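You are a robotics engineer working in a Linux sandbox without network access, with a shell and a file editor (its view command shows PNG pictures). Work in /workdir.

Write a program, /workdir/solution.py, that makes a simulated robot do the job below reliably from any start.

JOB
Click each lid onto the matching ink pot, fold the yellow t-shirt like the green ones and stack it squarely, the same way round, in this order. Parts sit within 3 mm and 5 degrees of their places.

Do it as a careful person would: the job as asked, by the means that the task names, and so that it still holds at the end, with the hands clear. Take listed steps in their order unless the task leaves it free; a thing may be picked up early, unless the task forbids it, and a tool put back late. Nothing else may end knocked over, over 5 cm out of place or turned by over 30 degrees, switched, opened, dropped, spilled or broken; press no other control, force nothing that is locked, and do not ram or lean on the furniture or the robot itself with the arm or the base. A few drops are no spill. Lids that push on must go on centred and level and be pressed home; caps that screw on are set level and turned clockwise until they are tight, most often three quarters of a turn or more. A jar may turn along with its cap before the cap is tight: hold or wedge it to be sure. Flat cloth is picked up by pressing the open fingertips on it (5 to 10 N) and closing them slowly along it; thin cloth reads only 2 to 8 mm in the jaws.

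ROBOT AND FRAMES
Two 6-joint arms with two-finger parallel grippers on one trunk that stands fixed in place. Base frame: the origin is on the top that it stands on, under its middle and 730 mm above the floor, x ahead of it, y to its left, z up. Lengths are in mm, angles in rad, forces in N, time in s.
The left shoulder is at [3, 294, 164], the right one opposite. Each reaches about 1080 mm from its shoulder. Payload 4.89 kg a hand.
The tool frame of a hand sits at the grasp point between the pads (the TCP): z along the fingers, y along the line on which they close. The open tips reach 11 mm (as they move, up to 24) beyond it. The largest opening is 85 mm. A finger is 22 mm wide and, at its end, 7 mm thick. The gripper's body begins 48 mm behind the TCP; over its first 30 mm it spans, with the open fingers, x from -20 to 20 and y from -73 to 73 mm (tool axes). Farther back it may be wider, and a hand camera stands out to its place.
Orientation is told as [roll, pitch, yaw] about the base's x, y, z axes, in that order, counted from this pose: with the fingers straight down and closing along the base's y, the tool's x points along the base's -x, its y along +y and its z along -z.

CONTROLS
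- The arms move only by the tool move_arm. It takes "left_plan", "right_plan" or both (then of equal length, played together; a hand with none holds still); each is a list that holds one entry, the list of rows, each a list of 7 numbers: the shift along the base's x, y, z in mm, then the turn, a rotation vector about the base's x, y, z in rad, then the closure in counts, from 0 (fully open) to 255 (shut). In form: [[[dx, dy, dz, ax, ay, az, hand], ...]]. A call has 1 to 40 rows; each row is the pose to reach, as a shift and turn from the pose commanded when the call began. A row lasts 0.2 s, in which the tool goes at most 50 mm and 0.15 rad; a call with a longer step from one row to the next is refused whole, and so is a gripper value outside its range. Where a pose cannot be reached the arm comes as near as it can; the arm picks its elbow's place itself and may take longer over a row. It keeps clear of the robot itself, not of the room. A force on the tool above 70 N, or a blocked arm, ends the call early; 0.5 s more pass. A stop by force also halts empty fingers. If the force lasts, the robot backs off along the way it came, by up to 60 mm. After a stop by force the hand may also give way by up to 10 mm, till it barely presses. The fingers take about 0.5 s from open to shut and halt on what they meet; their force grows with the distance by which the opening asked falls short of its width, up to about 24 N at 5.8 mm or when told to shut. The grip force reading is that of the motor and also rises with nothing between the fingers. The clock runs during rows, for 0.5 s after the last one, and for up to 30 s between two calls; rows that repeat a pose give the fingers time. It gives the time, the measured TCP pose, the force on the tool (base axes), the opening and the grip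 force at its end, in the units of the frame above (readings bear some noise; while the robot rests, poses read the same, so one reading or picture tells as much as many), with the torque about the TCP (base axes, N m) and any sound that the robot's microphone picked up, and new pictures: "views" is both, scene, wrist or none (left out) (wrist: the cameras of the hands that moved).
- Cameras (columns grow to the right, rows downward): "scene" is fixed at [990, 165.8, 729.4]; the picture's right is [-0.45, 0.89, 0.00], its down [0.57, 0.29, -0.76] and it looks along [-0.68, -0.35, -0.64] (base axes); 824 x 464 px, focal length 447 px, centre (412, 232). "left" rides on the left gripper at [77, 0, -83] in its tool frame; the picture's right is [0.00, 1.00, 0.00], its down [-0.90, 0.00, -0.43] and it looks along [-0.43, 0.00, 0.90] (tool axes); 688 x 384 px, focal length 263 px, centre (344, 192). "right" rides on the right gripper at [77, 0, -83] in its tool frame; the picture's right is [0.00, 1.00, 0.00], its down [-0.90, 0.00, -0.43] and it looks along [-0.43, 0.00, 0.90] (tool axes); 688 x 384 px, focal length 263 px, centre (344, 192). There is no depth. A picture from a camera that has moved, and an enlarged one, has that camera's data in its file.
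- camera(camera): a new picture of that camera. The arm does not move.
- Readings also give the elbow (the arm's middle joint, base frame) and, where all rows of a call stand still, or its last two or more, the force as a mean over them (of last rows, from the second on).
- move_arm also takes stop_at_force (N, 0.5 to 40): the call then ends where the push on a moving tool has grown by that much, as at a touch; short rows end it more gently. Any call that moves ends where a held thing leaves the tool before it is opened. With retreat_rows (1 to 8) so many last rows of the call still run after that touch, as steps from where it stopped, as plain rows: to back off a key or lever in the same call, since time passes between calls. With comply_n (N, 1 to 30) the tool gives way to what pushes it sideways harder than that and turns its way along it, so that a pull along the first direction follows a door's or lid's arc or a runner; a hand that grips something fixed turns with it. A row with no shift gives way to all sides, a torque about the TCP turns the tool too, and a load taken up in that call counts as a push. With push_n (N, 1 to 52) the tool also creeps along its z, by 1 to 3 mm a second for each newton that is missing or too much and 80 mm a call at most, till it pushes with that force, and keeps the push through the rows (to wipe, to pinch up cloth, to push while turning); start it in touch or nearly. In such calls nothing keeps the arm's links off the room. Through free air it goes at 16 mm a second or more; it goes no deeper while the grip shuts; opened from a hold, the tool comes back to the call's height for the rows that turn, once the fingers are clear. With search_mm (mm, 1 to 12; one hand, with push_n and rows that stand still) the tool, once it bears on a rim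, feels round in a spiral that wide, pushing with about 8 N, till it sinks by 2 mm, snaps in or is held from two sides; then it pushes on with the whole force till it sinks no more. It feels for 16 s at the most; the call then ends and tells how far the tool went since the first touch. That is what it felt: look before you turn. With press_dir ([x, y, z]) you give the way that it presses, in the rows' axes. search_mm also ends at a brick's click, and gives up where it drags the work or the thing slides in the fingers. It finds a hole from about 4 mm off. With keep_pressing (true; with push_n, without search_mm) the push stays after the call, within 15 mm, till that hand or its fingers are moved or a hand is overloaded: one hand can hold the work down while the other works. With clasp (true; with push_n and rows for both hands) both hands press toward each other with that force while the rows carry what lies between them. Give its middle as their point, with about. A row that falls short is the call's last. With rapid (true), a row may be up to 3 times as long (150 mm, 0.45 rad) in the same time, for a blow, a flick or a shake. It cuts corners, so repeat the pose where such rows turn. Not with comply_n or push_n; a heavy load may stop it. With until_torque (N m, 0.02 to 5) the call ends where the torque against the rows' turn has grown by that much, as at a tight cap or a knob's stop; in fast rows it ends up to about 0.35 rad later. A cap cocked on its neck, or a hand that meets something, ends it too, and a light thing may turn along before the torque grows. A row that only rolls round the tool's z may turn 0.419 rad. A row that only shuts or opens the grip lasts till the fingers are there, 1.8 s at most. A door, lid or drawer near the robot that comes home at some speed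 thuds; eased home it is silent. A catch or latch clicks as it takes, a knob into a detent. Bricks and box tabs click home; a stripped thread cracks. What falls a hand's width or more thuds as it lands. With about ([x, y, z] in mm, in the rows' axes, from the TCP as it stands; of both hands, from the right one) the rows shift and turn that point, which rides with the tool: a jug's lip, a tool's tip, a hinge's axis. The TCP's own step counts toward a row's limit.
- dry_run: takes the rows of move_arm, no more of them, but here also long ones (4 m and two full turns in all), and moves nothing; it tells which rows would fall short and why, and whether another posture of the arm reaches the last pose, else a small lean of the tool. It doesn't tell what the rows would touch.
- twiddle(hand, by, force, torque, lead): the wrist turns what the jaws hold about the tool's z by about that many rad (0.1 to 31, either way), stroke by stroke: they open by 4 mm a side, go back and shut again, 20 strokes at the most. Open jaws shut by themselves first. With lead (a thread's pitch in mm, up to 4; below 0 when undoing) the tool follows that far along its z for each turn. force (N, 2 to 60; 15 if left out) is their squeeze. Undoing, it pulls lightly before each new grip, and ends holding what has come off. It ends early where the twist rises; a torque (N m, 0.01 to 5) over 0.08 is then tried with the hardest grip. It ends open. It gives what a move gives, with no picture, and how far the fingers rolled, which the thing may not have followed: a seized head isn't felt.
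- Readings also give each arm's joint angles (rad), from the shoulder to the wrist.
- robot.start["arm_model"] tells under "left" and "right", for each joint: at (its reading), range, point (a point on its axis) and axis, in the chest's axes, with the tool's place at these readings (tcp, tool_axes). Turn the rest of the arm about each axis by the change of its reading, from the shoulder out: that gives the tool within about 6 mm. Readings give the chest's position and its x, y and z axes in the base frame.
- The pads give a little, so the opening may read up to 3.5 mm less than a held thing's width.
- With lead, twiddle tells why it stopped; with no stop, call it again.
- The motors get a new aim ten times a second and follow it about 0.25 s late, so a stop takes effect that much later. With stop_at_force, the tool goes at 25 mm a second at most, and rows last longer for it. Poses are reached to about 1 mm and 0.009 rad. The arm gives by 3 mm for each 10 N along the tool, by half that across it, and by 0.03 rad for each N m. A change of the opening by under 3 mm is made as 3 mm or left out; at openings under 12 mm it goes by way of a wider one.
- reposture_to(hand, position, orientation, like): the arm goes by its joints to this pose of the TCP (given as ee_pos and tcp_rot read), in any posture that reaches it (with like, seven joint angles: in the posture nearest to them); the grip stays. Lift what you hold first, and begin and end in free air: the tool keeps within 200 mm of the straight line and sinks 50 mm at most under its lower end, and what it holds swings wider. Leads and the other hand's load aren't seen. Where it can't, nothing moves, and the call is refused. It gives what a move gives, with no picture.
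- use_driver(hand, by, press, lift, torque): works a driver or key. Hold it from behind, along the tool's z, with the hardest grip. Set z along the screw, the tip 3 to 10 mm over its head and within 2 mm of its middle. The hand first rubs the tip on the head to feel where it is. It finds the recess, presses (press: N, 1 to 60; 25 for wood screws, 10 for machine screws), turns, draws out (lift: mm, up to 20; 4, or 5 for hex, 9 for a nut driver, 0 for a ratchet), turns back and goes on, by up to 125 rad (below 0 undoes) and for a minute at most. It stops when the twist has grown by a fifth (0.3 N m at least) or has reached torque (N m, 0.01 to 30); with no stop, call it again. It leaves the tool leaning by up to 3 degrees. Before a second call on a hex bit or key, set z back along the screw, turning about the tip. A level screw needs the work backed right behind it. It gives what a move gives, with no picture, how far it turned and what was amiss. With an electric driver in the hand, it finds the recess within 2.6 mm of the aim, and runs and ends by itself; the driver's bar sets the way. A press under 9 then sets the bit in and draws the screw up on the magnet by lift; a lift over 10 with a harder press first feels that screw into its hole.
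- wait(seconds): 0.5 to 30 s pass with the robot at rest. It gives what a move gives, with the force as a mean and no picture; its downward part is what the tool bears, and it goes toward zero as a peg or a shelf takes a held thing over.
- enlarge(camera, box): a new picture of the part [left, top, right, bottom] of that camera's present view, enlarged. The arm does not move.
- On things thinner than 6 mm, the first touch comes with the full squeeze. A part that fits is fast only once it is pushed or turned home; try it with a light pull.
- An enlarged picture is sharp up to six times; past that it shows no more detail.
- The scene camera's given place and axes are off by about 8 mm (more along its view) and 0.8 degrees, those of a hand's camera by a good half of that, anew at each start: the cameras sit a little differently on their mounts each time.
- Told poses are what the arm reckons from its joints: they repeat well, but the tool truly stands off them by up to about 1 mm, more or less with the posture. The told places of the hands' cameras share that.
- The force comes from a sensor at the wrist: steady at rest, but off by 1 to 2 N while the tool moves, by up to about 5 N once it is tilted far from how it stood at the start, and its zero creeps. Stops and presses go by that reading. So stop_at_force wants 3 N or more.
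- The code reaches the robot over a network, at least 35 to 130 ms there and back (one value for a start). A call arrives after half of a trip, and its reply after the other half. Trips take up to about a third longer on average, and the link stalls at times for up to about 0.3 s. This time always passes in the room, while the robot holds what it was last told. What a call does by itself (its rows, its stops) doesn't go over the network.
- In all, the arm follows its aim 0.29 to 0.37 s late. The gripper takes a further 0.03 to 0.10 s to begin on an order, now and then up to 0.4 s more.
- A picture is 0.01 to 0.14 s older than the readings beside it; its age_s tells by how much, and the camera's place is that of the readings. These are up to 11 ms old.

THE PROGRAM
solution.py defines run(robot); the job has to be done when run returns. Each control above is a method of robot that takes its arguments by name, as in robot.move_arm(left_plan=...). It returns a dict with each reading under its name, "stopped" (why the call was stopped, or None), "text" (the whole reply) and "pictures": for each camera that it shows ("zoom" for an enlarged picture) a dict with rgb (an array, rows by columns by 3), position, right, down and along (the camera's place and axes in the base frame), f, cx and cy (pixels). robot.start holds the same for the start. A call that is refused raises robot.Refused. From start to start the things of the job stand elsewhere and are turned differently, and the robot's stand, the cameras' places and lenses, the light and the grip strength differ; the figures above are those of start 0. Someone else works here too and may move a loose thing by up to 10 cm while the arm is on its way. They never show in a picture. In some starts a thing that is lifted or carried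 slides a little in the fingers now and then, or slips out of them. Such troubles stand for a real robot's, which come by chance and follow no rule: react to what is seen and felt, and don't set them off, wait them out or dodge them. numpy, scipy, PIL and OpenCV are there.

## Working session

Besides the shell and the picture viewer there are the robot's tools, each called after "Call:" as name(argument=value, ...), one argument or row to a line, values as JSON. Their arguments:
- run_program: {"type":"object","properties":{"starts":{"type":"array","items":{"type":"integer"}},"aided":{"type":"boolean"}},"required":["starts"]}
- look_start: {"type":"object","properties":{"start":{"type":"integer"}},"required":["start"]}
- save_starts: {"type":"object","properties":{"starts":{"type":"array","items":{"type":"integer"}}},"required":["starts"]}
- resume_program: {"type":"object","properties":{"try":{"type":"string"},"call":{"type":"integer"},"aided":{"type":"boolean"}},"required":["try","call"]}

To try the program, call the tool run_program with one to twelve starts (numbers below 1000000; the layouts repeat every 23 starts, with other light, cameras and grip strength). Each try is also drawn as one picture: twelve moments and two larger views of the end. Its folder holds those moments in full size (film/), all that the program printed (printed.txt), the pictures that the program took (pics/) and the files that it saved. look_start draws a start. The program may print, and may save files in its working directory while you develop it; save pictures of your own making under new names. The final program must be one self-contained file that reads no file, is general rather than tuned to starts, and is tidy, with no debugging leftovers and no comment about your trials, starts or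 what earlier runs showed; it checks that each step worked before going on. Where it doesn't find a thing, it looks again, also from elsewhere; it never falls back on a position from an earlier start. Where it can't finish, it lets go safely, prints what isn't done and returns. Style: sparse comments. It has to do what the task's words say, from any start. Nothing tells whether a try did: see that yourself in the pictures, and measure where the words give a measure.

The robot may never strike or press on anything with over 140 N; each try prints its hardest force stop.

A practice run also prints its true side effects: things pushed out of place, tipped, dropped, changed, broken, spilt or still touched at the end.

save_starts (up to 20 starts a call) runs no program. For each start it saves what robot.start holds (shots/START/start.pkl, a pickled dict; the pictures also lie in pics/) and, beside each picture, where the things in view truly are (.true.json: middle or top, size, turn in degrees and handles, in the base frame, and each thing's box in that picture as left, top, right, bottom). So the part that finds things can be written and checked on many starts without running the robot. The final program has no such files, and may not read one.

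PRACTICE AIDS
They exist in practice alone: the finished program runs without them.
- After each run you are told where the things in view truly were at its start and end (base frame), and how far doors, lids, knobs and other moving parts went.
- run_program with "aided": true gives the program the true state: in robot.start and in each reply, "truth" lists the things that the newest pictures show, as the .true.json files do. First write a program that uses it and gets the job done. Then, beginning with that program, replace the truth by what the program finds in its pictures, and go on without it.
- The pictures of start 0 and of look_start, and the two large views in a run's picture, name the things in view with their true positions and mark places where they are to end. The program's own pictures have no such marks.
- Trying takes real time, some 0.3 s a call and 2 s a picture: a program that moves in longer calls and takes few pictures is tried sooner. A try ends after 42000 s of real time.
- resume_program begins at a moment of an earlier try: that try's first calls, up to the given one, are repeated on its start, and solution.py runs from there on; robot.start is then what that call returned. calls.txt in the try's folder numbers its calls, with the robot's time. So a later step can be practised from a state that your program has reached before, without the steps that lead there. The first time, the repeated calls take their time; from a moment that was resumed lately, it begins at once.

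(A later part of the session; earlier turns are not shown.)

```bash
cd /workdir && cat src/c_lids.py && cat src/x2.py src/x3.py src/l4.py
```

```text
# ---------------------------------------------------------------- closing the pots

TIP_HOLDING, TIP_SHUT = 23.4, 24.3
PITCHES = (0.0, 0.25, 0.5, 0.75)
STUDY = ((0.1, 0, 0), (0.45, -2.1, -1.2), (0.45, 0, 0), (0.45, 2.1, 1.2), (0.5, 3.1, 0), (0.3, 1, -0.6), (0.3, -1, 2), (0.2, 2, -2))
SURVEY = ((430, 130), (200, 200), (660, 100), (400, -150), (400, 400), (150, 50))


def lid_grasp(top, normal, yaw, pitch):
    """The pose that holds a lid by its sides; a leaning hand takes it with the pads' lower corners."""
    r = tip_to(normal) @ tool(yaw, pitch)
    inset = 8 * min(1, pitch / 0.6)
    return top + normal * (-8.5 + (11 - inset) * np.sin(pitch)) - TIP_HOLDING * r[:, 2] + inset * r[:, 0], r


def hover(p, r):
    return p - 80 * r[:, 2] - 8 * r[:, 0]


class Pots:
    def __init__(self, arms):
        self.arms = arms
        self.pots, self.lids, self.was, self.order, self.closed = {}, {}, {}, [], set()
        self.normal, self.looks = Z, 0

    def along(self):
        return unit(self.pots[self.order[-1]] - self.pots[self.order[0]])

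    def off_strip(self, p):
        d = (p - self.pots[self.order[2]])[..., :2]
        along = unit(self.along()[:2])
        return norm(d - np.clip(dot(d, along), -110, 110)[..., None] * along)

    def note_lids(self, rounds):
        for _, colour, centre, _, quality in sorted(rounds, key=lambda f: (f[0] == "lid", f[4])):
            if quality > 0.7 and colour not in self.closed and 25 < self.off_strip(centre) < 450:
                if colour not in self.lids or norm((self.lids[colour][0] - centre)[:2]) > 8:
                    self.lids[colour] = at(centre, HEIGHT["lid"]), Z

    def study(self, hand, middle, along):
        """Looks at the strip from several sides, which also tells the error of the hand's camera."""
        slots = middle + PITCH * np.arange(-4, 5)[:, None] * along
        spin = heading(middle - BASES[hand])
        votes, row, seen, rounds, views = np.zeros((9, 5)), slice(2, 7), [], [], 0
        for slant, side, extra in STUDY:
            if views >= 4 and np.all(votes[row].max(1) > 1.4):
                break
            if not self.arms.view(slots[row][2], 300, (hand,), slant, spin + side, spin + extra):
                continue
            pic = self.arms.picture(hand)
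            found = [f for f in find_rounds(pic, middle, (300, 300)) if f[4] > 0.7]
            pots = [(norm(slots - f[2]).argmin(), f) for f in found if f[0] == "pot" and norm(slots - f[2]).min() < 20]
            for k, f in pots:
                votes[k, list(HUES).index(f[1])] += f[4]
            seen += [(f[:2], pic, f[2]) for f in found]
            rounds += found
            views += len(pots) >= 2
            row = max((slice(k, k + 5) for k in (2, 1, 3, 0, 4)), key=lambda part: votes[part].max(0).sum())
        places, ranks = slots[row], linear_sum_assignment(-votes[row])
        if views < 3 or np.any(votes[row][ranks] == 0):
            return False
        self.order = [list(HUES)[k] for k in ranks[1]]
        self.pots = dict(zip(self.order, places))
        self.note_lids(rounds)
        known = {"pot": self.pots, "lid": {colour: lid[0] for colour, lid in self.lids.items()}}
        seen = [s for s in seen if s[0][1] in known[s[0][0]] and norm(s[2] - known[s[0][0]][s[0][1]]) < 20]
        error, true = calibrate(seen, self.order)
        self.arms.mount[hand] = self.arms.mount[hand] + error
        keys = [key for key, _, _ in seen]
        sure = [k for k, colour in enumerate(self.order) if keys.count(("pot", colour)) > 1]
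        if len(sure) < 3:
            return False
        step, first = np.polyfit(sure, [true["pot", self.order[k]] for k in sure], 1)
        self.pots = {colour: first + k * step for k, colour in enumerate(self.order)}
        self.lids.update({colour: (at(p, 14), Z) for (kind, colour), p in true.items() if kind == "lid" and keys.count((kind, colour)) > 1})
        say('study', hand, views, len(seen), error[:3], error[6:] * 100, first, step, len(self.lids))  # dev
        return True

    def survey(self):
        for spot in SURVEY * 2:
            hand = self.arms.view(at(spot, 20), 480)
            strip = hand and find_strip(find_rounds(self.arms.picture(hand), spot, (450, 450)))
            if strip and self.study("left", *strip[:2]):
                self.study("right", self.pots[self.order[2]], self.along())
                return
        raise Unfinished("the ink pots were not found")

    def follow_strip(self, hands):
        """Finds the strip again, with or without lids on it."""
        for distance, slant, side in ((330, 0.2, 0), (330, 0.45, 2), (450, 0.45, -2)):
            middle = self.pots[self.order[2]]
            hand = self.arms.view(middle, distance, hands, slant, side)
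            if not hand:
                continue
            pic = self.arms.picture(hand)
            rounds = [(self.order.index(f[1]), on_plane(pic, project(pic, f[2]), middle[2] + 2 * (f[0] == "lid")))
                      for f in find_rounds(pic, middle, (280, 280)) if (f[0] == "lid") == (f[1] in self.closed)]
            lines = [(p - i * (q - p) / (j - i), (q - p) / (j - i)) for i, p in rounds for j, q in rounds
                     if i < j and abs(norm(q - p) / (j - i) - PITCH) < 3]
            support = [len({k for k, p in rounds if norm(first + k * step - p) < 5}) for first, step in lines]
            if support and max(support) >= 3:
                first, step = lines[int(np.argmax(support))]
                self.pots = {colour: at(first + k * step, middle[2]) for k, colour in enumerate(self.order)}
                return

    def measure_lid(self, hand, colour, guess, heights=()):
        """Measures a lid near a guess in a close picture, and notes it if it is there."""
        pic = self.arms.close_up(hand, guess, 34 + 8 * len(heights))
        guesses = [guess] + [on_plane(pic, project(pic, guess), z) for z in heights]
        top, normal, merit = max((fit_lid(pic, g, np.eye(3), np.array([8, 8, 5, 0.4, 0.4])) for g in guesses), key=lambda f: f[2])
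        face = sample(pic["rgb"], project(pic, top + np.array([4.0, 8, 12, 16])[:, None, None] * (RING @ tip_to(normal).T)))
        tints = {c: np.percentile(tint(face, c), 80) for c in HUES if c != "black"}
        shown = max(tints, key=tints.get) if max(tints.values()) > 0.2 else "black"
        say('lid', colour, shown, hand, top, round(np.degrees(np.arccos(normal[2])), 1), round(merit, 2), 'err', self.arms.err(colour, top, normal))  # dev
        snap('lid_%s_%d' % (colour, self.arms.last['time_s']), pic)  # dev
        if merit < 0.47 or shown not in (colour, "black"):
            return False
        self.lids[colour] = top, normal if normal[2] < np.cos(0.12) else Z
        return True

    def spot_lid(self, hand, colour, spot, span):
        """Looks for a lid in all that a hand's camera sees."""
        pic = self.arms.picture(hand)
        rounds = find_rounds(pic, spot, (span, span))
        self.note_lids([f for f in rounds if f[1] != colour and f[0] == "lid" and f[4] > 0.8])
        guesses = [on_plane(pic, project(pic, f[2]), 13) for f in sorted(rounds, key=lambda f: -f[4])
                   if f[1] == colour and (f[0] == "lid" or self.off_strip(f[2]) > 25)]
        return any(self.measure_lid(hand, colour, guess, (28, 43)) for guess in guesses[:2])

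    def search_lid(self, colour, near):
        """Looks for a lid where it was last, round the strip and then all over the table."""
        middle = self.pots[self.order[2]]
        around = [(middle + 170 * level(heading(self.along()) + a), 330) for a in (1.3, -1.3, 0, 3.1, 2.2, -2.2)]
        spots = [(near, 260), (near, 330)] + around + [(spot, 430) for spot in SURVEY]
        for spot, distance in spots:
            self.looks += 1
            hand = self.arms.view(at(spot, 10), distance, HANDS, 0.3, 2.4 * self.looks)
            if hand and self.spot_lid(hand, colour, spot, distance):
                return True
        return False

    def finger_room(self, colour, p, r):
        corners = np.array([p + r @ [x, s * y, z] for x in (-11, 0, 11) for s in (-1, 1) for y, z in ((26, 21), (34, 21), (40, 0))])
        others = [norm((corners - top)[:, :2]).min() - 18 for c, (top, _) in self.lids.items() if c != colour]
        return min(self.off_strip(corners).min() - 20, 5 * corners[:, 2].min(), *others)

    def set_downs(self, hand, top, normal, pitch, yaws):
        """The best way to bring a held lid to a place: its cost, the yaw and the other arm's parking."""
        poses = [lid_grasp(top, normal, yaw, pitch) for yaw, _ in yaws]
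        cost, parking = self.arms.rate(hand, np.array([[hover(p, r), p] for p, r in poses]), np.array([[r] for _, r in poses]))
        cost = cost + [extra for _, extra in yaws]
        return cost.min(), yaws[cost.argmin()][0], parking[cost.argmin()]

    def pot_yaws(self):
        return [(heading(self.along()) + flip + off, 2 * off ** 2) for flip in (0, np.pi) for off in (0, -0.3, 0.3, -0.6, 0.6)]

    def choose_grasp(self, colour, top, normal):
        """Hand, yaw, pitch and parking for a lid, and whether it has to be passed on to the other hand."""
        yaws = np.arange(24) * np.pi / 12
        choices = []
        for hand in HANDS:
            for pitch in PITCHES:
                poses = [lid_grasp(top, normal, yaw, pitch) for yaw in yaws]
                cost, parking = self.arms.rate(hand, np.array([[hover(p, r), p] for p, r in poses]),
                                               np.array([[r] for _, r in poses]))
                spare = np.array([self.finger_room(colour, p, r) for p, r in poses])
                cost = cost + (np.maximum(8 - spare, 0) / 5) ** 2 + 3 * pitch + 0.5 * (hand == "right")
                cost += 40 * (np.cos(yaws) * normal[1] - np.sin(yaws) * normal[0]) ** 2
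                cost += 0.15 * np.abs(wrap(yaws - heading(self.along()), np.pi))
                k = cost.argmin()
                if np.isfinite(cost[k]):
                    direct = self.set_downs(hand, self.pots[colour] + 3 * Z, Z, pitch, self.pot_yaws())[0]
                    choices.append((cost[k] + min(direct, 8), hand, yaws[k], pitch, parking[k], direct > 8))
        return min(choices)[1:] if choices else None

    def holding(self, hand):
        return 31 < self.arms.width(hand) < 41

    def approach(self, colour):
        """Brings a hand over a lid and measures it from there; gives the grasp."""
        arms = self.arms
        for _ in range(5):
            if colour not in self.lids and not self.search_lid(colour, self.was.get(colour, self.pots[colour])):
                raise Unfinished(f"the {colour} lid was not found")
            top, normal = self.lids.pop(colour)
            self.was[colour] = top
            choice = self.choose_grasp(colour, top, normal)
            if not choice:
                continue
            hand, yaw, pitch, parking, _ = choice
            p, r = lid_grasp(top, normal, yaw, pitch)
            if not arms.enter(hand, hover(p, r), r, parking, counts(52)):
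                continue
            if self.measure_lid(hand, colour, top) or self.spot_lid(hand, colour, top, 200):
                if norm(self.lids[colour][0] - top) < 9 and self.lids[colour][1] @ normal > np.cos(0.1):
                    return choice
        return None

    def pick(self, colour, hand, yaw, pitch):
        """Takes a lid; gives its top and its normal in the tool's axes."""
        arms = self.arms
        top, normal = self.lids[colour]
        p, r = lid_grasp(top, normal, yaw, pitch)
        arms.go(hand, (p + 22 * normal, r))
        if arms.go(hand, (p, r), step=6, stop_at_force=6) or norm(arms.pos(hand) - p) < 5:
            arms.go(hand, (arms.aim[hand][0] + bool(arms.last["stopped"]) * 2 * Z, r), (None, r, 255))
        arms.go(hand, (p + 25 * normal, r), (hover(p, r), r), step=25)
        say('picked', hand, np.degrees([yaw, pitch]), arms.width(hand), odd(arms.last))  # dev
        if not self.holding(hand):
            arms.go(hand, (hover(p, r), r, counts(52)))
            return None
        del self.lids[colour]
        return r.T @ (top - p), r.T @ normal

    def set_aside(self, colour, hand, pitch, held, facing):
        """Puts a held lid down on the table, where both hands reach it."""
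        arms = self.arms
        middle = self.pots[self.order[2]]
        spots = [at(middle + d * level(heading([450, -150] - middle[:2]) + a), 12) for d in (130, 180) for a in (0, 0.5, -0.5)]
        spot = max(spots, key=lambda s: min([70, self.off_strip(s)] + [norm(s - lid[0]) for lid in self.lids.values()]))
        _, yaw, parking = self.set_downs(hand, spot, Z, pitch, [(a, 0) for a in np.arange(12) * np.pi / 6])
        p, r = lid_grasp(spot, Z, yaw, pitch)
        if arms.enter(hand, hover(p, r), r, parking):
            r = turn(np.cross(r @ facing, Z)) @ r
            p = spot - r @ held
            arms.go(hand, (p + 18 * Z, r))
            arms.go(hand, (p - 8 * Z, r), step=3, stop_at_force=3)
            arms.go(hand, (None, r, counts(52)), (hover(p, r), r))
        self.lids[colour] = spot, Z

    def line_up(self, colour, hand, held, facing):
        """Measures the pot's rim and the held lid in one picture; gives the lid's place in the hand, or None."""
        arms = self.arms
        tcp, axes = arms.pose(hand)
        pic = arms.close_up(hand, 0.4 * self.pots[colour] + 0.6 * (tcp + axes @ held), 54)
        frame = np.stack([np.cross(axes[:, 1], axes @ facing), axes[:, 1], axes @ facing], 1)
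        top, up, merit = fit_lid(pic, tcp + axes @ held, frame, np.array([9, 2.5, 5, 0.4, 0.08]), 0.01)
        rim, tilt, quality = fit_round([pic], "pot", colour, self.pots[colour], self.normal, (0.3, 2.0))
        say('seat', colour, 'rim', rim - self.pots[colour], round(np.degrees(np.arccos(tilt[2])), 1), round(quality, 2), 'lid', axes.T @ (top - tcp) - held, np.degrees(axes.T @ up - facing)[:2], round(merit, 2), 'err', arms.err(colour, top, up), arms.perr(self.order.index(colour), rim))  # dev
        snap('seat_%s_%d' % (colour, arms.last['time_s']), pic)  # dev
        if quality < 0.6 or abs(rim[2] - self.pots[colour][2]) > 8:
            self.follow_strip((hand,))
            return None
        shift = at(rim - self.pots[colour], 0)
        self.pots = {c: place + shift for c, place in self.pots.items()}
        self.pots[colour], self.normal = rim, tilt if tilt[2] < np.cos(0.05) else Z
        return (axes.T @ (top - tcp), axes.T @ up) if merit > 0.45 else (held, facing)

    def lower(self, hand, p, r, held):
        """Lowers a held lid toward its seated pose; on the rim it rocks a little, and then tries beside it."""
        arms, normal = self.arms, self.normal
        rim = 6.8
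        arms.go(hand, (p + 20 * normal, r))
        for shift in ((0, 0), (0, 2), (0, -2), (2, 0), (-2, 0)):
            aim = p + np.cross(normal, np.cross(r @ [*shift, 0], normal))
            arms.go(hand, *[(aim + (rim + 5) * normal, r)] * 3)
            aim = aim - np.cross(normal, np.cross(arms.pos(hand) - aim, normal)).clip(-1.5, 1.5)
            arms.go(hand, (aim + (rim + 4) * normal, r), (aim - 8 * normal, r), step=2, stop_at_force=3.5)
            height = (arms.pos(hand) - p) @ normal
            say('touch', shift, round(height, 1), odd(arms.last)[1:])  # dev
            if not arms.last["stopped"] or not self.holding(hand) or height > 12:
                break
            rim = max(rim, height)
            if height > rim - 4.8:
                mouth = r @ held - 10 * normal
                rocks = [turn(0.07 * (k < 14) * tip_to(normal) @ level(k * np.pi / 4)) for k in range(16)]
                arms.follow({hand: [(arms.aim[hand][0] + mouth - rock @ mouth, rock @ r, 255) for rock in rocks]},
                            push_n=6, press_dir=(-normal).tolist())
                height = (arms.pos(hand) - p) @ normal
                say('rocked', round(height, 1), odd(arms.last))  # dev
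            if arms.heard("snap") or height < rim - 4 and self.holding(hand):
                return True
            arms.go(hand, (arms.pos(hand) + (rim + 5 - height) * normal, r))
        arms.go(hand, (p + 35 * normal, r))
        return False

    def seat(self, colour, hand, pitch, held, facing):
        """Sets a held lid on its pot, and lets go only if it has sunk over the neck; gives its top."""
        arms = self.arms
        arms.sounds.clear()
        for attempt in range(3):
            yaws = self.pot_yaws()
            _, yaw, parking = self.set_downs(hand, self.pots[colour] + 3 * Z, self.normal, pitch, yaws[attempt // 2::1 + attempt // 2])
            p, r = lid_grasp(self.pots[colour] + 3 * Z, self.normal, yaw, pitch)
            arms.enter(hand, hover(p, r), r, parking)
            if not self.holding(hand):
                return None
            place = self.line_up(colour, hand, held, facing)
            if place is None:
                continue
            held, facing = place
            r = tip_to(self.normal) @ tool(yaw, pitch)
            skew = np.cross(r @ facing, self.normal)
            if norm(skew) > 0.35:
                break
            r = turn(r[:, 1] * (skew @ r[:, 1]) * (norm(skew) > 0.04)) @ r
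            if self.lower(hand, self.pots[colour] + 3 * self.normal - r @ held, r, held):
                top = arms.pos(hand) + arms.rot(hand) @ held
                arms.go(hand, (None, None, counts(48)), (None, None), (arms.aim[hand][0] + 30 * self.normal,))
                return top
        if self.holding(hand):
            self.set_aside(colour, hand, pitch, held, facing)
        return None

    def press(self, top, hands):
        """Presses a seated lid with the shut fingertips till it clicks."""
        arms, normal = self.arms, self.normal
        shapes = [(yaw, pitch) for pitch in (0.0, 0.15, 0.3, 0.5) for yaw in np.arange(24) * np.pi / 12]
        r = np.array([tip_to(normal) @ tool(*shape) for shape in shapes])
        pitches = np.array(shapes)[:, 1]
        p = top - TIP_SHUT * r[..., 2] + 11 * (pitches > 0)[:, None] * r[..., 0]
        choices = []
        for rank, hand in enumerate(hands):
            cost, parking = arms.rate(hand, np.stack([p + 25 * normal, p], 1), r[:, None])
            cost = cost + 4 * pitches + (pitches > 0) + rank
            choices.append((cost.min(), hand, cost.argmin(), parking[cost.argmin()]))
        _, hand, k, parking = min(choices)
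        p, r = p[k], r[k]
        if hand != hands[0] or parking or norm(arms.pos(hand) - p) > 60 or norm(rotvec(r @ arms.rot(hand).T)) > 0.6:
            arms.go(hands[0], (arms.pos(hands[0]) + 50 * Z,))
            if not arms.enter(hand, p + 60 * normal, r, parking, 255):
                return False
        arms.go(hand, (p + 20 * normal, r, 255), (p + 7 * normal, r))
        arms.go(hand, (p - 8 * normal, r), step=2, stop_at_force=4)
        for push in (28, 42, 52, 60, 66) if arms.last["stopped"] else ():
            if push <= 52:
                arms.follow({hand: [(*arms.aim[hand], 255)] * 6}, push_n=push, press_dir=(-normal).tolist())
            else:
                deeper = arms.aim[hand][0] - 0.3 * (push - arms.force(hand) @ normal) * normal
                arms.go(hand, *[(deeper, r)] * 3, step=1)
            say('press', hand, np.degrees(pitches[k]), push, arms.pos(hand) - p, arms.force(hand), odd(arms.last))  # dev
            if arms.heard("snap"):
                break
        arms.go(hand, (p + 5 * normal, r), (p + 70 * normal, r), step=25)
        return arms.heard("snap")

    def close(self, colour):
        for _ in range(7):
            grasp = self.approach(colour)
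            if not grasp:
                continue
            hand, yaw, pitch, _, relay = grasp
            held = self.pick(colour, hand, yaw, pitch)
            if held and relay:
                self.set_aside(colour, hand, pitch, *held)
            top = self.seat(colour, hand, pitch, *held) if held and not relay else None
            if top is not None:
                self.closed.add(colour)
                if self.press(top, (hand, OTHER[hand])):
                    return True
                self.follow_strip(HANDS)
                return self.press(self.pots[colour] + 3 * Z, (hand, OTHER[hand]))
        return False


def close_pots(arms):
    """Clicks the lids on; gives the colours that are not done."""
    pots = Pots(arms)
    pots.survey()
    return [colour for colour in pots.order if not pots.close(colour)]
def plan_spread(A, tips, middle, way, hang, span, inset, tilt):
    line = unit(tips['left'][0] - tips['right'][0])
    facing = heading(line) - np.pi / 2
    across = level(way + np.pi / 2)
    if across @ line < 0: across = -across
    f2 = facing + wrap(heading(across) - np.pi / 2 - facing)
    sg = np.sign(level(f2) @ level(way))
    d = level(way); middle = at(middle, 0)
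    def pair(c, z, half, tl=0.0):
        return {h: stop(c + s * half * across, z, f2, sg * tl) for h, s in (('left', 1), ('right', -1))}
    first = {h: stop(p - inset * o, 0, facing) for h, (p, o, _) in tips.items()}
    gap = norm(first['left'][:2] - first['right'][:2]) / 2
    start, end = middle - d * hang / 2, middle + d * hang / 2
    up = {h: first[h] + [0, 0, 180, 0, 0] for h in HANDS}
    half0 = min(gap, span / 2 - 45)
    P = Pinch(A, ways(first, up, pair(middle - 60 * d, hang + 70, half0), pair(start - 20 * d, hang + 30, span / 2), pair(end, 14, span / 2, tilt)), 0.3)
    return P, (pair, up, middle, d, half0, start, end)

def ways(*ps): return {h: [p[h] for p in ps] for h in HANDS}

def spread(A, tips, middle, way, hang, span, inset=16, tag='', tilt=0.5, opening=40):
    best = None
    for k, (dm, dw) in enumerate([((0, 0), 0), ((0, 40), 0), ((0, 20), -0.2), ((30, 40), -0.35), ((0, 30), 0.2)]):
        P, x = plan_spread(A, tips, middle + at(dm, 0), way + dw, hang, span, inset, tilt)
        if best is None or P.cost + 0.4 * k < best[0]: best = (P.cost + 0.4 * k, P, x, k)
        if best[0] < 1.5: break
    _, P, (pair, up, middle, d, half0, start, end), k = best
    say('cost', P.cost, k)
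    if not P.take(opening):
        P.release(); return False
    P.move(ways(up, pair(middle - 60 * d, hang + 70, half0)))
    P.move(ways(pair(middle - 60 * d, hang + 70, span / 2 + 40)), step=5, stop_at_force=3.5)
    half = norm(P.tips('left') - P.tips('right')) / 2 - 2
    say('span', 2 * half)
    ytruth(A, tag)
    P.move(ways(pair(start - 40 * d, hang + 45, half), pair(start - 20 * d, hang + 20, half), pair(end, 14, half, tilt)))
    P.release()
    return True

def run(robot):
    A = Arms(robot); s = start_no()
    Pots(A).survey()
    t = ytruth(A, 'start')
    pile = np.array(truth(robot.start, 'green t')[0]['centre'])
    S, t = look(A, '0', t['centre'], 420, ('right',), 12, 130)
    tips = S.tips()
    a, b = max(((a, b) for a in tips for b in tips), key=lambda ab: norm(ab[0][0] - ab[1][0]) + 200 * (ab[0][2] + ab[1][2]) - 1e-3 * ab[0][0][0])
    M = np.array([pile[0] - 100, -205, 0.0])
    high = s in (2, 8, 13, 19)
    goal = np.array([M[0] - 20, -130 if high else -170, 0])
    f = heading(a[1]) + np.pi / 2
    f2 = f + wrap(heading(goal - S.middle) - heading(a[1]))
    p = a[0] - 20 * a[1]
    if high:
        way = [stop(p, 0, f), stop(p, 120, f), stop(S.middle + [0, 60, 0], 330, (f + f2) / 2), stop(S.middle + 0.35 * (goal - S.middle), 330, f2), stop(goal, 15, f2)]
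    else:
        way = [stop(p, 0, f), stop(p + 20 * a[1], 60, f), stop((p + goal) / 2, 100, (f + f2) / 2), stop(goal, 15, f2)]
    P = Pinch(A, {'right': way}); say('cost', P.cost)
    P.take(50); P.move({'right': way[1:]}); P.release(40)
    S, t = look(A, '1', goal + 130 * unit(at(S.middle - goal, 0)), 480, HANDS[::-1], 10, 180)
    tips = S.tips(); oc = np.array(t['own_corners'])
    a = max(tips, key=lambda x: 200 * x[2] - norm(x[0] - goal)); b = min(tips, key=lambda x: norm(x[0] - oc[2]) - 60 * x[2])
    spread(A, {'left': a, 'right': b}, M, 0.0, 340, 440, 20, 'cuffs', opening=46)
    S, t = look(A, '2', M)
    tips = S.tips(); oc = np.array(t['own_corners'])
    hem = sorted([min(tips, key=lambda x: norm(x[0] - c)) for c in oc[:2]], key=lambda x: -x[0][1])
    spread(A, dict(zip(HANDS, hem)), M + [0, 0, 0], 0.0, 410, 310, 20, 'hem')
    S, t = look(A, '3', M)
def frame(S, t):
    oc = np.array(t['own_corners']); neck = at(t['neck'], 0)
    a = unit(at(neck - oc[:2].mean(0), 0)); n = np.cross(Z, a)
    o = S.outline * [1, 1, 0]
    hem = {s: o[np.argmax(o @ (s * n - a))] for s in (1, -1)}
    mid = (hem[1] + hem[-1]) / 2
    a = unit(neck - mid); n = np.cross(Z, a)
    cuff = {s: o[np.argmax(o @ (0.9 * s * n + 0.45 * a))] for s in (1, -1)}
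    return mid, a, n, hem, cuff, neck

def arc(p, q, f, rise, z=15, tilt=0.6):
    out = [stop(p, 0, f)]
    for u in (0.25, 0.5, 0.75):
        out.append(stop(p + (q - p) * (1 - np.cos(np.pi * u)) / 2, rise * np.sin(np.pi * u) + z * u, f, tilt * u))
    return out + [stop(q, z, f, tilt)]

def both(A, w1, w2, inward=0.0):
    P = min((Pinch(A, dict(zip(hs, (w1, w2))), inward) for hs in (HANDS, HANDS[::-1])), key=lambda P: P.cost)
    say('cost', P.cost, P.hands)
    return P

def play(P, step=30):
    return P.move({h: w[1:] for h, w in P.ways.items()}, step)

def run(robot):
    A = Arms(robot); s0 = start_no()
    Pots(A).survey()
    t = ytruth(A, 'start')
    pile = max(truth(robot.camera(camera='scene'), 'green t') or [dict(centre=[0, 0, 0])], key=lambda x: x['centre'][2])
    S, t = look(A, '0', t['centre'])
    mid, a, n, hem, cuff, neck = frame(S, t)
    # cuff stretch
    w = []
    for s in (1, -1):
        f = heading(-s * n); p = cuff[s] - 30 * s * n - 14 * a
        w.append([stop(p, 0, f), stop(p, 22, f), stop(neck - 95 * a + s * 225 * n, 22, f)])
    P = both(A, *w)
    if P.take(38, 1):
        P.move({h: x[1:2] for h, x in P.ways.items()})
        P.move({h: x[2:] for h, x in P.ways.items()}, 6, stop_at_force=3.5)
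        P.move({h: [stop(P.tips(h) + 3 * level(x[0][3]), 8, x[0][3], -0.4)] for h, x in P.ways.items()})
    P.release()
    S, t = look(A, '1', t['centre'])
    mid, a, n, hem, cuff, neck = frame(S, t)
    W = 88
    for k, s in enumerate((1, -1)):
        f = heading(-s * n); w = []
        for p, z in ((cuff[s] - 34 * s * n - 18 * a, 14 + 6 * k), (hem[s] - 28 * s * n + 16 * a, 12)):
            d = (p - mid) @ (s * n) - W
            w.append(arc(p, p - (2 * d - 2) * s * n, f, 0.8 * d + 8, z))
        P = both(A, *w)
        if P.take(38, 1):
            play(P, 22)
            peek(A, 'side%d' % k, t['centre'])
        P.release()
        S, t = look(A, 'side%d' % k, t['centre'])
    mid, a, n, hem, cuff, neck = frame(S, t)
    L = (S.outline @ a).max() - mid @ a
    say('length', L)
    if s0 in (19, 17):
        p = mid + 36 * a
        w = arc(p, mid + (L - 36 - 22) * a, heading(a), 125, 28)
        P = min((Pinch(A, {h: w}) for h in HANDS), key=lambda P: P.cost)
    else:
        P = both(A, *[arc(mid + 36 * a + s * 62 * n, mid + (L - 36 - 22) * a + s * 62 * n, heading(a), 125, 28) for s in (1, -1)], 0.5)
    if P.take(50, 1, depth=14):
        play(P, 35)
        peek(A, 'half', t['centre'])
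    P.release(30)
    S, t = look(A, 'half', mid + 310 * a, 400, radius=150)
    say(t)
    along, side = S.outline @ a, S.outline @ n
    L = along.max() - along.min()
    edge = along.max() * a + np.median(S.points @ n) * n
    p = edge - 50 * a; f = heading(-a)
    c = at(pile['centre'], 0); u = level(np.radians(pile['yaw'] - 90))
    ways = []
    for turn_ in (1, -1):
        g = f + wrap(heading(u) - f - turn_ * np.pi) + turn_ * np.pi + turn_ * 0
        g = f + wrap(heading(-u) - f - turn_ * np.pi) + turn_ * np.pi
        H = L - 50
        top = p - H * a
        w = [stop(p, 0, f), stop(p - 0.25 * H * a, 0.6 * H, f), stop(top, H + 90, f), stop((top + c) / 2, H + 100, (f + g) / 2), stop(c + 125 * u, H + 80, g), stop(c + (L / 2) * u, H + 45, g),
             stop(c + (L / 2 - 0.55 * H) * u, 0.7 * H + 48, g, 0.3), stop(c + (L / 2 - H) * u, 62, g, 0.6)]
        ways.append(Pinch(A, {'right': w}))
    P = min(ways, key=lambda P: P.cost); say('cost', [x.cost for x in ways], L)
    if P.take(70, 1, 9, depth=26):
        w = P.ways['right']
        P.move({'right': w[1:5]}, 35)
        peek(A, 'hang', P.tips('right') - 100 * Z)
        P.move({'right': w[5:]}, 20)
        peek(A, 'laid', c + 50 * Z, 200)
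    P.release(36)
    S, t = look(A, 'end', c, 400, ('right',), 50, 150)
    say(t)
    peek(A, 'end', c + 50 * Z, 170)
def run(robot):
    A = Arms(robot)
    print('left', close_pots(A))
```

```bash
cd /workdir && cat src/b_ink.py | head -80; cat tmp/mock.py tmp/pl.py tmp/pv.py tmp/bd.py; ls runs/020_start2 runs/020_start2/* | head -60
```

```text
# ---------------------------------------------------------------- seeing lids and pots

HUES = {"red": (3, 13), "green": (121, 24), "blue": (225, 22), "purple": (277, 26), "black": None}
# a lid is told by its top face, a pot by the inner edge of its rim
RADIUS, HEIGHT = {"lid": 18.0, "pot": 13.8}, {"lid": 15.5, "pot": 35.0}
PITCH = 52.0
LID_EDGES = np.array([[17.95, 0.3], [18.0, 10.3]])
RING = np.array([level(a) for a in np.arange(60) * np.pi / 30])


def hsv(rgb):
    return np.moveaxis(cv2.cvtColor(rgb.astype(np.float32) / 255, cv2.COLOR_RGB2HSV), -1, 0)


def tint(rgb, colour):
    """How strongly each pixel has an ink's colour."""
    hue, saturation, value = hsv(rgb)
    if colour == "black":
        dark = np.log((np.percentile(value, 92) + 0.03) / (value + 0.03))
        return np.clip(0.55 * dark, 0, 1) * np.clip((0.62 - saturation) / 0.3, 0.2, 1)
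    middle, width = HUES[colour]
    return saturation * np.exp(-(wrap(hue - middle, 360) / width) ** 2)


def sample(image, pixels):
    pixels = pixels.astype(np.float32)
    return cv2.remap(image, pixels[..., 0] - 0.5, pixels[..., 1] - 0.5, cv2.INTER_LINEAR, borderMode=cv2.BORDER_REPLICATE)


def inside(pic, pixels, border=0):
    return ((pixels > border) & (pixels < np.array(pic["rgb"].shape[1::-1]) - border)).all(-1)


def plan_grid(middle, half, step, z):
    x, y = (np.arange(middle[i] - half[i], middle[i] + half[i], step) for i in (0, 1))
    return np.stack([*np.meshgrid(x, y, indexing="ij"), np.full((len(x), len(y)), float(z))], -1)


def circle(pic, radius, centre, normal):
    return project(pic, centre + np.asarray(radius)[..., None, None] * (RING @ tip_to(normal).T))


def fit_round(pics, kind, colour, centre, normal=Z, trust=(0.1, 2.0), use=True, reach=7.0):
    """Fits a lid's top or a pot's rim to edges in pictures; gives its centre, its normal and the share of edge found.

    trust weighs the first guess: its height by the mm and its tilt by the rad."""
    images = [tint(pic["rgb"], colour) if kind == "lid" else -0.4 * np.log(pic["rgb"].min(-1).astype(np.float32) + 25)
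              for pic in pics]
    frame, radius, column = tip_to(normal), RADIUS[kind], np.arange(len(RING))
    x = np.zeros(5)

    def pose(x):
        return centre + x[:3], frame @ unit([x[3], x[4], 1.0])

    def trace(pic, image, width):
        grow, step = np.linspace(-width, width, 41, retstep=True)
        pixels = circle(pic, radius + grow, *pose(x))
        span = (pixels[-1] - pixels[0]) / (2 * width)
        blur = max(0.3, 0.7 / norm(span).mean()) / step
        drop = -2.5 * blur * ndimage.gaussian_filter1d(sample(image, pixels), blur, axis=0, order=1, mode="nearest")
        if (kind, colour) == ("lid", "black"):
            drop = np.maximum(drop, -0.6 * drop)
        best = np.clip((drop * np.exp(-(grow[:, None] / (1.3 * width)) ** 2)).argmax(0), 1, 39)
        before, peak, after = (drop[best + k, column] for k in (-1, 0, 1))
        shift = np.clip((before - after) / np.minimum(2 * (before + after - 2 * peak), -1e-6), -0.5, 0.5)
        edge = pixels[best, column] + step * shift[:, None] * span
        return edge, span, np.clip(peak / 0.08, 0, 1) * (inside(pic, edge, 2) & use)

    def misfit(x):
        return dot(np.array([circle(pic, radius, *pose(x)) for pic in pics]) - edges, spans) / dot(spans, spans)

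    def cost(x):
        soft = 0.12 * width + 0.15 / norm(spans)
        off = misfit(x)
        return np.r_[(weights * np.sign(off) * soft * np.sqrt(np.log1p((off / soft) ** 2))).ravel(),
                     0.01 * x[:2], trust[0] * x[2], trust[1] * x[3:]]

    for width in (reach, reach / 2, 1.6):
import sys; sys.path.insert(0,'/workdir')
import pickle, copy, numpy as np
import lib
from lib import *
class Mock:
    class Refused(Exception): pass
    def __init__(s, n):
        s.start = pickle.load(open('/workdir/shots/%d/start.pkl' % n, 'rb')); s.now = {k: v for k, v in s.start.items() if k != 'pictures'}
        s.now['text'] = ''; s.now['stopped'] = None; s.calls = 0; s.minroom = 999
    def move_arm(s, left_plan=None, right_plan=None, **o):
        s.now = dict(s.now); s.calls += 1
        for h, plan in (('left', left_plan), ('right', right_plan)):
            if not plan: continue
            rows = np.array(plan[0]); p0 = np.array(s.now[h + '_ee_pos']); r0 = tool(*s.now[h + '_tcp_rot'][::-1])
            full = np.vstack([np.zeros(7), rows]); R = turn(full[:, 3:6])
            assert norm(np.diff(full[:, :3], axis=0)).max() < 50.01 * (3 if o.get('rapid') else 1), 'step'
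            assert norm(rotvec(R[1:] @ R[:-1].transpose(0, 2, 1))).max() < 0.1501 * (3 if o.get('rapid') else 1), 'spin'
            p = p0 + rows[-1, :3]; r = turn(rows[-1, 3:6]) @ r0
            if 'push_n' in o: p = p - [0, 0, 7]
            q = joints(h, p, r)
            assert np.isfinite(q).all(), 'reach'
            s.now[h + '_ee_pos'] = p; s.now[h + '_tcp_rot'] = Rotation.from_matrix(r @ DOWN).as_euler('xyz')
            s.now[h + '_joint angles'] = np.insert(q, 2, 0); s.now[h + '_grip_width'] = max(3.0, 85 * (1 - rows[-1, 6] / 255))
            n = len(rows)
        s.now['time_s'] += 0.2 * n + 0.6
        return s.now
    def lens(s, h):
        p, r = np.array(s.now[h + '_ee_pos']), tool(*s.now[h + '_tcp_rot'][::-1])
        return {"position": p + r @ CAM_AT, "right": r[:, 1], "along": r @ [-np.sin(CAM_TILT), 0, np.cos(CAM_TILT)],
                "down": r @ [-np.cos(CAM_TILT), 0, -np.sin(CAM_TILT)], "f": 263.0, "cx": 344.0, "cy": 192.0, "rgb": np.zeros((384, 688, 3), np.uint8)}
    def camera(s, camera):
        return {'pictures': {camera: s.start['pictures']['scene'] if camera == 'scene' else s.lens(camera)}}
if __name__ == '__main__':
    import time
    for n in (2, 12):
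        R = Mock(n); A = Arms(R)
        for spot, d, rad in (([300, -600, 0], 420, 130), ([500, -205, 0], 570, 230), ([400, -205, 0], 570, 230)):
            t = time.time(); h = A.view(np.array(spot, float), d, radius=rad); pic = A.picture(h); m = covered(A, h, pic)
            print(h, pic['position'].round(), R.now['time_s'], m.mean(), time.time() - t)
    pic = A.picture('scene'); A = Arms(Mock(12)); m = covered(A, 'scene', pic)
    im = pic['rgb'][..., ::-1].copy(); im[m > 0] //= 2; cv2.imwrite('a.png', im)
from mock import *
import time
L=pickle.load(open('layouts.pkl','rb'))
class Pile: pass
def table(s):
    l=L[s]; p=Pile(); p.lie=Lie(*l['pile']); p.width,p.length=189,229
    c,a=l['strip']; return Table(l['mat'],p,[c+52*k*level(a) for k in range(-2,3)])
A=Arms(Mock(2))
def steps(lie):
    cuffs={s:lie.spot(s*200,110) for s in (1,-1)}
    out=[pinch(A,*sleeve_ways(lie,cuffs)).cost]
    out+=[pinch(A,*side_ways(lie,s,lie.spot(s*CUFF[0],CUFF[1]),lie.spot(s*HEM[0],HEM[1]),93)).cost for s in (1,-1)]
    out+=[pinch(A,*half_ways(lie,435,93,c),inward=0.3).cost for c in (0,1)]
    picks=[lie.spot(s*144,200.) for s in (1,-1)]
    w=lay_ways(picks,lie.angle,lie.spot(0,405.),lie.angle,True,405,288)
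    out.append(pinch(A,*[x[3:] for x in w],inward=0.3).cost)
    return out
if __name__=='__main__':
  for s in eval(sys.argv[1]):
    T=table(s); t=time.time()
    P=T.places(both_sides(np.vstack([SHAPE,[0,435]])),both_sides([(200,125),(135,420)]))
    print('==',s,len(P),time.time()-t); seen={}
    for c,lie in P:
        a=round(np.degrees(wrap(lie.angle)))
        if a in seen or len(seen)>=int(sys.argv[2]): continue
        seen[a]=1
        print('  %.1f'%c,a,lie.neck[:2].round(),'/'.join('%.0f'%v if v<99 else '-' for v in steps(lie)),end=';' if len(seen)%3 else '\n')
    print()
import sys; sys.path.insert(0,'/workdir')
from c4 import *
import glob,os
def pv(files,out='a.png',cols=4,half=330,k=1):
    ims=[]
    for f in files:
        pic,t=loadpk(f)
        c=t['centre'] if t else [480,-280,0]
        P=find_shirt(pic,c)
        im=draw(P,half=half,k=k,marks=t['own_corners'] if t else ())
        cv2.putText(im,f.split('/')[-2][:3]+'_'+f.split('start')[-1].replace('/v_',' ')[:-4],(3,14),0,.45,(255,255,255),1)
        ims.append(im)
    while len(ims)%cols: ims.append(0*ims[0])
    cv2.imwrite(out,np.vstack([np.hstack(ims[i:i+cols]) for i in range(0,len(ims),cols)]))
if __name__=='__main__':
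    pv(sys.argv[2:],cols=int(sys.argv[1]))
from c4 import *
import time
def bd(files,cols=6,half=290,k=0.85):
    ims=[]
    for f in files:
        pic,t=loadpk(f); P=find_shirt(pic,t['centre'] if t else [480,-230,0]); t0=time.time(); B=Body(P)
        im=draw(P,half=half,k=1,marks=[*B.hem.values(),*B.cuff.values(),B.lie.neck]+list(B.lie.spot(0*np.arange(9),np.arange(9)*50.)))
        cv2.putText(im,f.split('/')[-2][:3]+'_'+f.split('start')[-1].replace('/v_',' ')[:-4],(3,14),0,.45,(255,255,255),1)
        cv2.putText(im,'%.2f L%d c%d p%d A%d'%(B.fit,B.length,B.collar,B.print,P.area/1000),(3,half-6),0,.5,(255,255,255),1)
        ims.append(cv2.resize(im,None,fx=k,fy=k,interpolation=cv2.INTER_AREA))
    print(time.time()-t0)
    while len(ims)%cols: ims.append(0*ims[0])
    cv2.imwrite('a.png',np.vstack([np.hstack(ims[i:i+cols]) for i in range(0,len(ims),cols)]))
if __name__=='__main__': bd(sys.argv[1:])
runs/020_start2/calls.txt
runs/020_start2/film.png
runs/020_start2/log.txt
runs/020_start2/printed.txt
runs/020_start2/s_cuffs.png
runs/020_start2/s_hem.png
runs/020_start2/s_start.png
runs/020_start2/solution.py
runs/020_start2/v_0.pkl
runs/020_start2/v_1.pkl
runs/020_start2/v_2.pkl
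runs/020_start2/v_3.pkl

runs/020_start2:
calls.txt
film
film.png
log.txt
pics
printed.txt
s_cuffs.png
s_hem.png
s_start.png
solution.py
v_0.pkl
v_1.pkl
v_2.pkl
v_3.pkl

runs/020_start2/film:
00_0s.png
01_12s.png
02_23s.png
03_37s.png
04_44s.png
05_59s.png
06_70s.png
07_82s.png
08_89s.png
09_107s.png
10_113s.png
11_125s.png

runs/020_start2/pics:
000_left.json
000_left.png
000_right.json
000_right.png
000_scene.json
000_scene.png
002_left.json
002_left.png
005_left.json
005_left.png
007_left.json
007_left.png
010_left.json
010_left.png
013_left.json
013_left.png
```

View /workdir/start0/pics/000_scene.png

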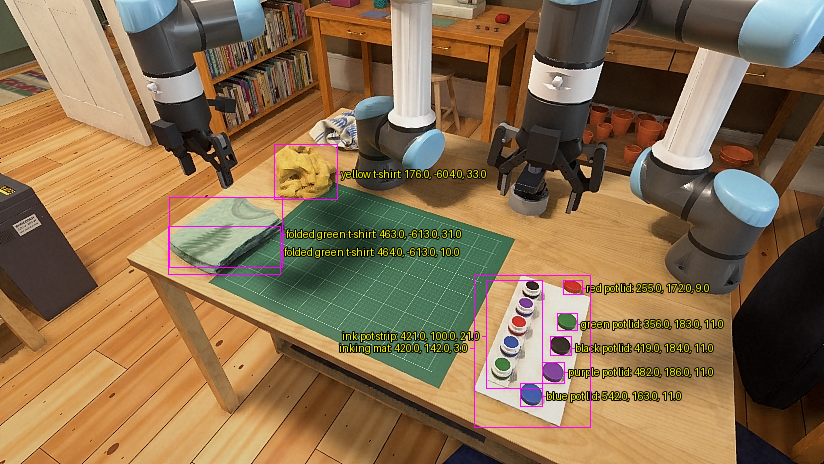

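```bash
cd /workdir/tmp && python pv.py 4 ../runs/020_start{2,12,17}/v_{0,1,2,3}.pkl ../runs/021_start19/v_*.pkl && ls ../runs/021_start19 ../runs/022_start2 && cat c4.py c1.py | head -60
```

```text
../runs/021_start19:
calls.txt
film
film.png
log.txt
pics
printed.txt
s_start.png
solution.py
v_0.pkl
v_1.pkl
v_half.pkl
v_side0.pkl
v_side1.pkl
z_half.png
z_side0.png
z_side1.png

../runs/022_start2:
calls.txt
film
film.png
log.txt
pics
printed.txt
s_start.png
solution.py
v_0.pkl
v_1.pkl
from c1 import *
import time
def loadpk(f):
    pic,T=pickle.load(open(f,'rb'))
    pic=corrected({a:(np.array(b) if isinstance(b,list) else b) for a,b in pic.items()},np.zeros(8))
    return pic,([x for x in (T if isinstance(T,list) else [T]) if x and 'yellow' in x['name']] or [None])[0]
def draw(P,half=170,k=2,marks=(),centre=None):
    im=np.ascontiguousarray(P.rgb[...,::-1]); im=cv2.resize(im,None,fx=k,fy=k,interpolation=cv2.INTER_CUBIC)
    px=lambda p: tuple((((np.array(p)[:2]-P.grid[0,0,:2])/CELL+.5)*k)[::-1].astype(int).tolist())
    for p in P.outline[::3]: cv2.circle(im,px(p),0,(255,255,255),-1)
    for p,d,s in P.tips(): cv2.line(im,px(p),px(p+d*s*100),(0,0,255),1)
    for p in marks: cv2.circle(im,px(p),2,(255,0,0),-1)
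    n=int(2*half/CELL*k)
    return cv2.getRectSubPix(im,(n,n),tuple(map(float,px(P.middle if centre is None else centre))))[::-1,::-1].copy()
if __name__=='__main__':
    ims=[]
    for s in (1,2,4,12,8,13,17,19):
        pic,t=loadpk('/workdir/runs/008_start%d/v0.pkl'%s); t0=time.time()
        P=find_shirt(pic,t['centre']); ims.append(draw(P,marks=t['own_corners']))
        print(s,P.area,P.middle-t['centre'],[round(x[2],2) for x in P.tips()],round(time.time()-t0,2))
    cv2.imwrite('a.png',np.vstack([np.hstack(ims[:4]),np.hstack(ims[4:])]))
import sys; sys.path.insert(0,'/workdir')
from lib import *
import pickle,json,glob
np.set_printoptions(precision=2,suppress=True,linewidth=200)
def shot(s):
    st=pickle.load(open('/workdir/shots/%d/start.pkl'%s,'rb')); T={}
    for f in glob.glob('/workdir/shots/%d/pics/*.true.json'%s):
        for t in json.load(open(f))['things']:
            if t['name'] not in T or t['centre'][2]>T[t['name']]['centre'][2]: T[t['name']]=t
    return {k:corrected({a:(np.array(b) if isinstance(b,list) else b) for a,b in p.items()},np.zeros(8)) for k,p in st['pictures'].items()},T
if __name__=='__main__':
  for s in range(26):
    P,T=shot(s); c=np.array(T['yellow t-shirt']['centre']); line=''
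    for cam in ('right','scene'):
        pic=P[cam]; g=plan_grid(c,(35,35),3,70); px=project(pic,g)
        if not inside(pic,px).all(): line+=' '*76; continue
        h,sa,v=hsv(sample(pic['rgb'],px))
        ring=project(pic,at(c,0)+170*RING); ok=inside(pic,ring)
        H,S,V=hsv(sample(pic['rgb'],ring[None])); w=ok&(H[0]<50)&(H[0]>15)&(V[0]>.3)
        line+=' %s h%s s%s | wood h%s s%s'%(cam[0],np.percentile(h,[5,50,95]).round(0),np.percentile(sa,[5,50]),np.percentile(H[0][w],[50,90]).round(0) if w.any() else '',np.percentile(S[0][w],[50,90]) if w.any() else '')
    print(s,line)
```

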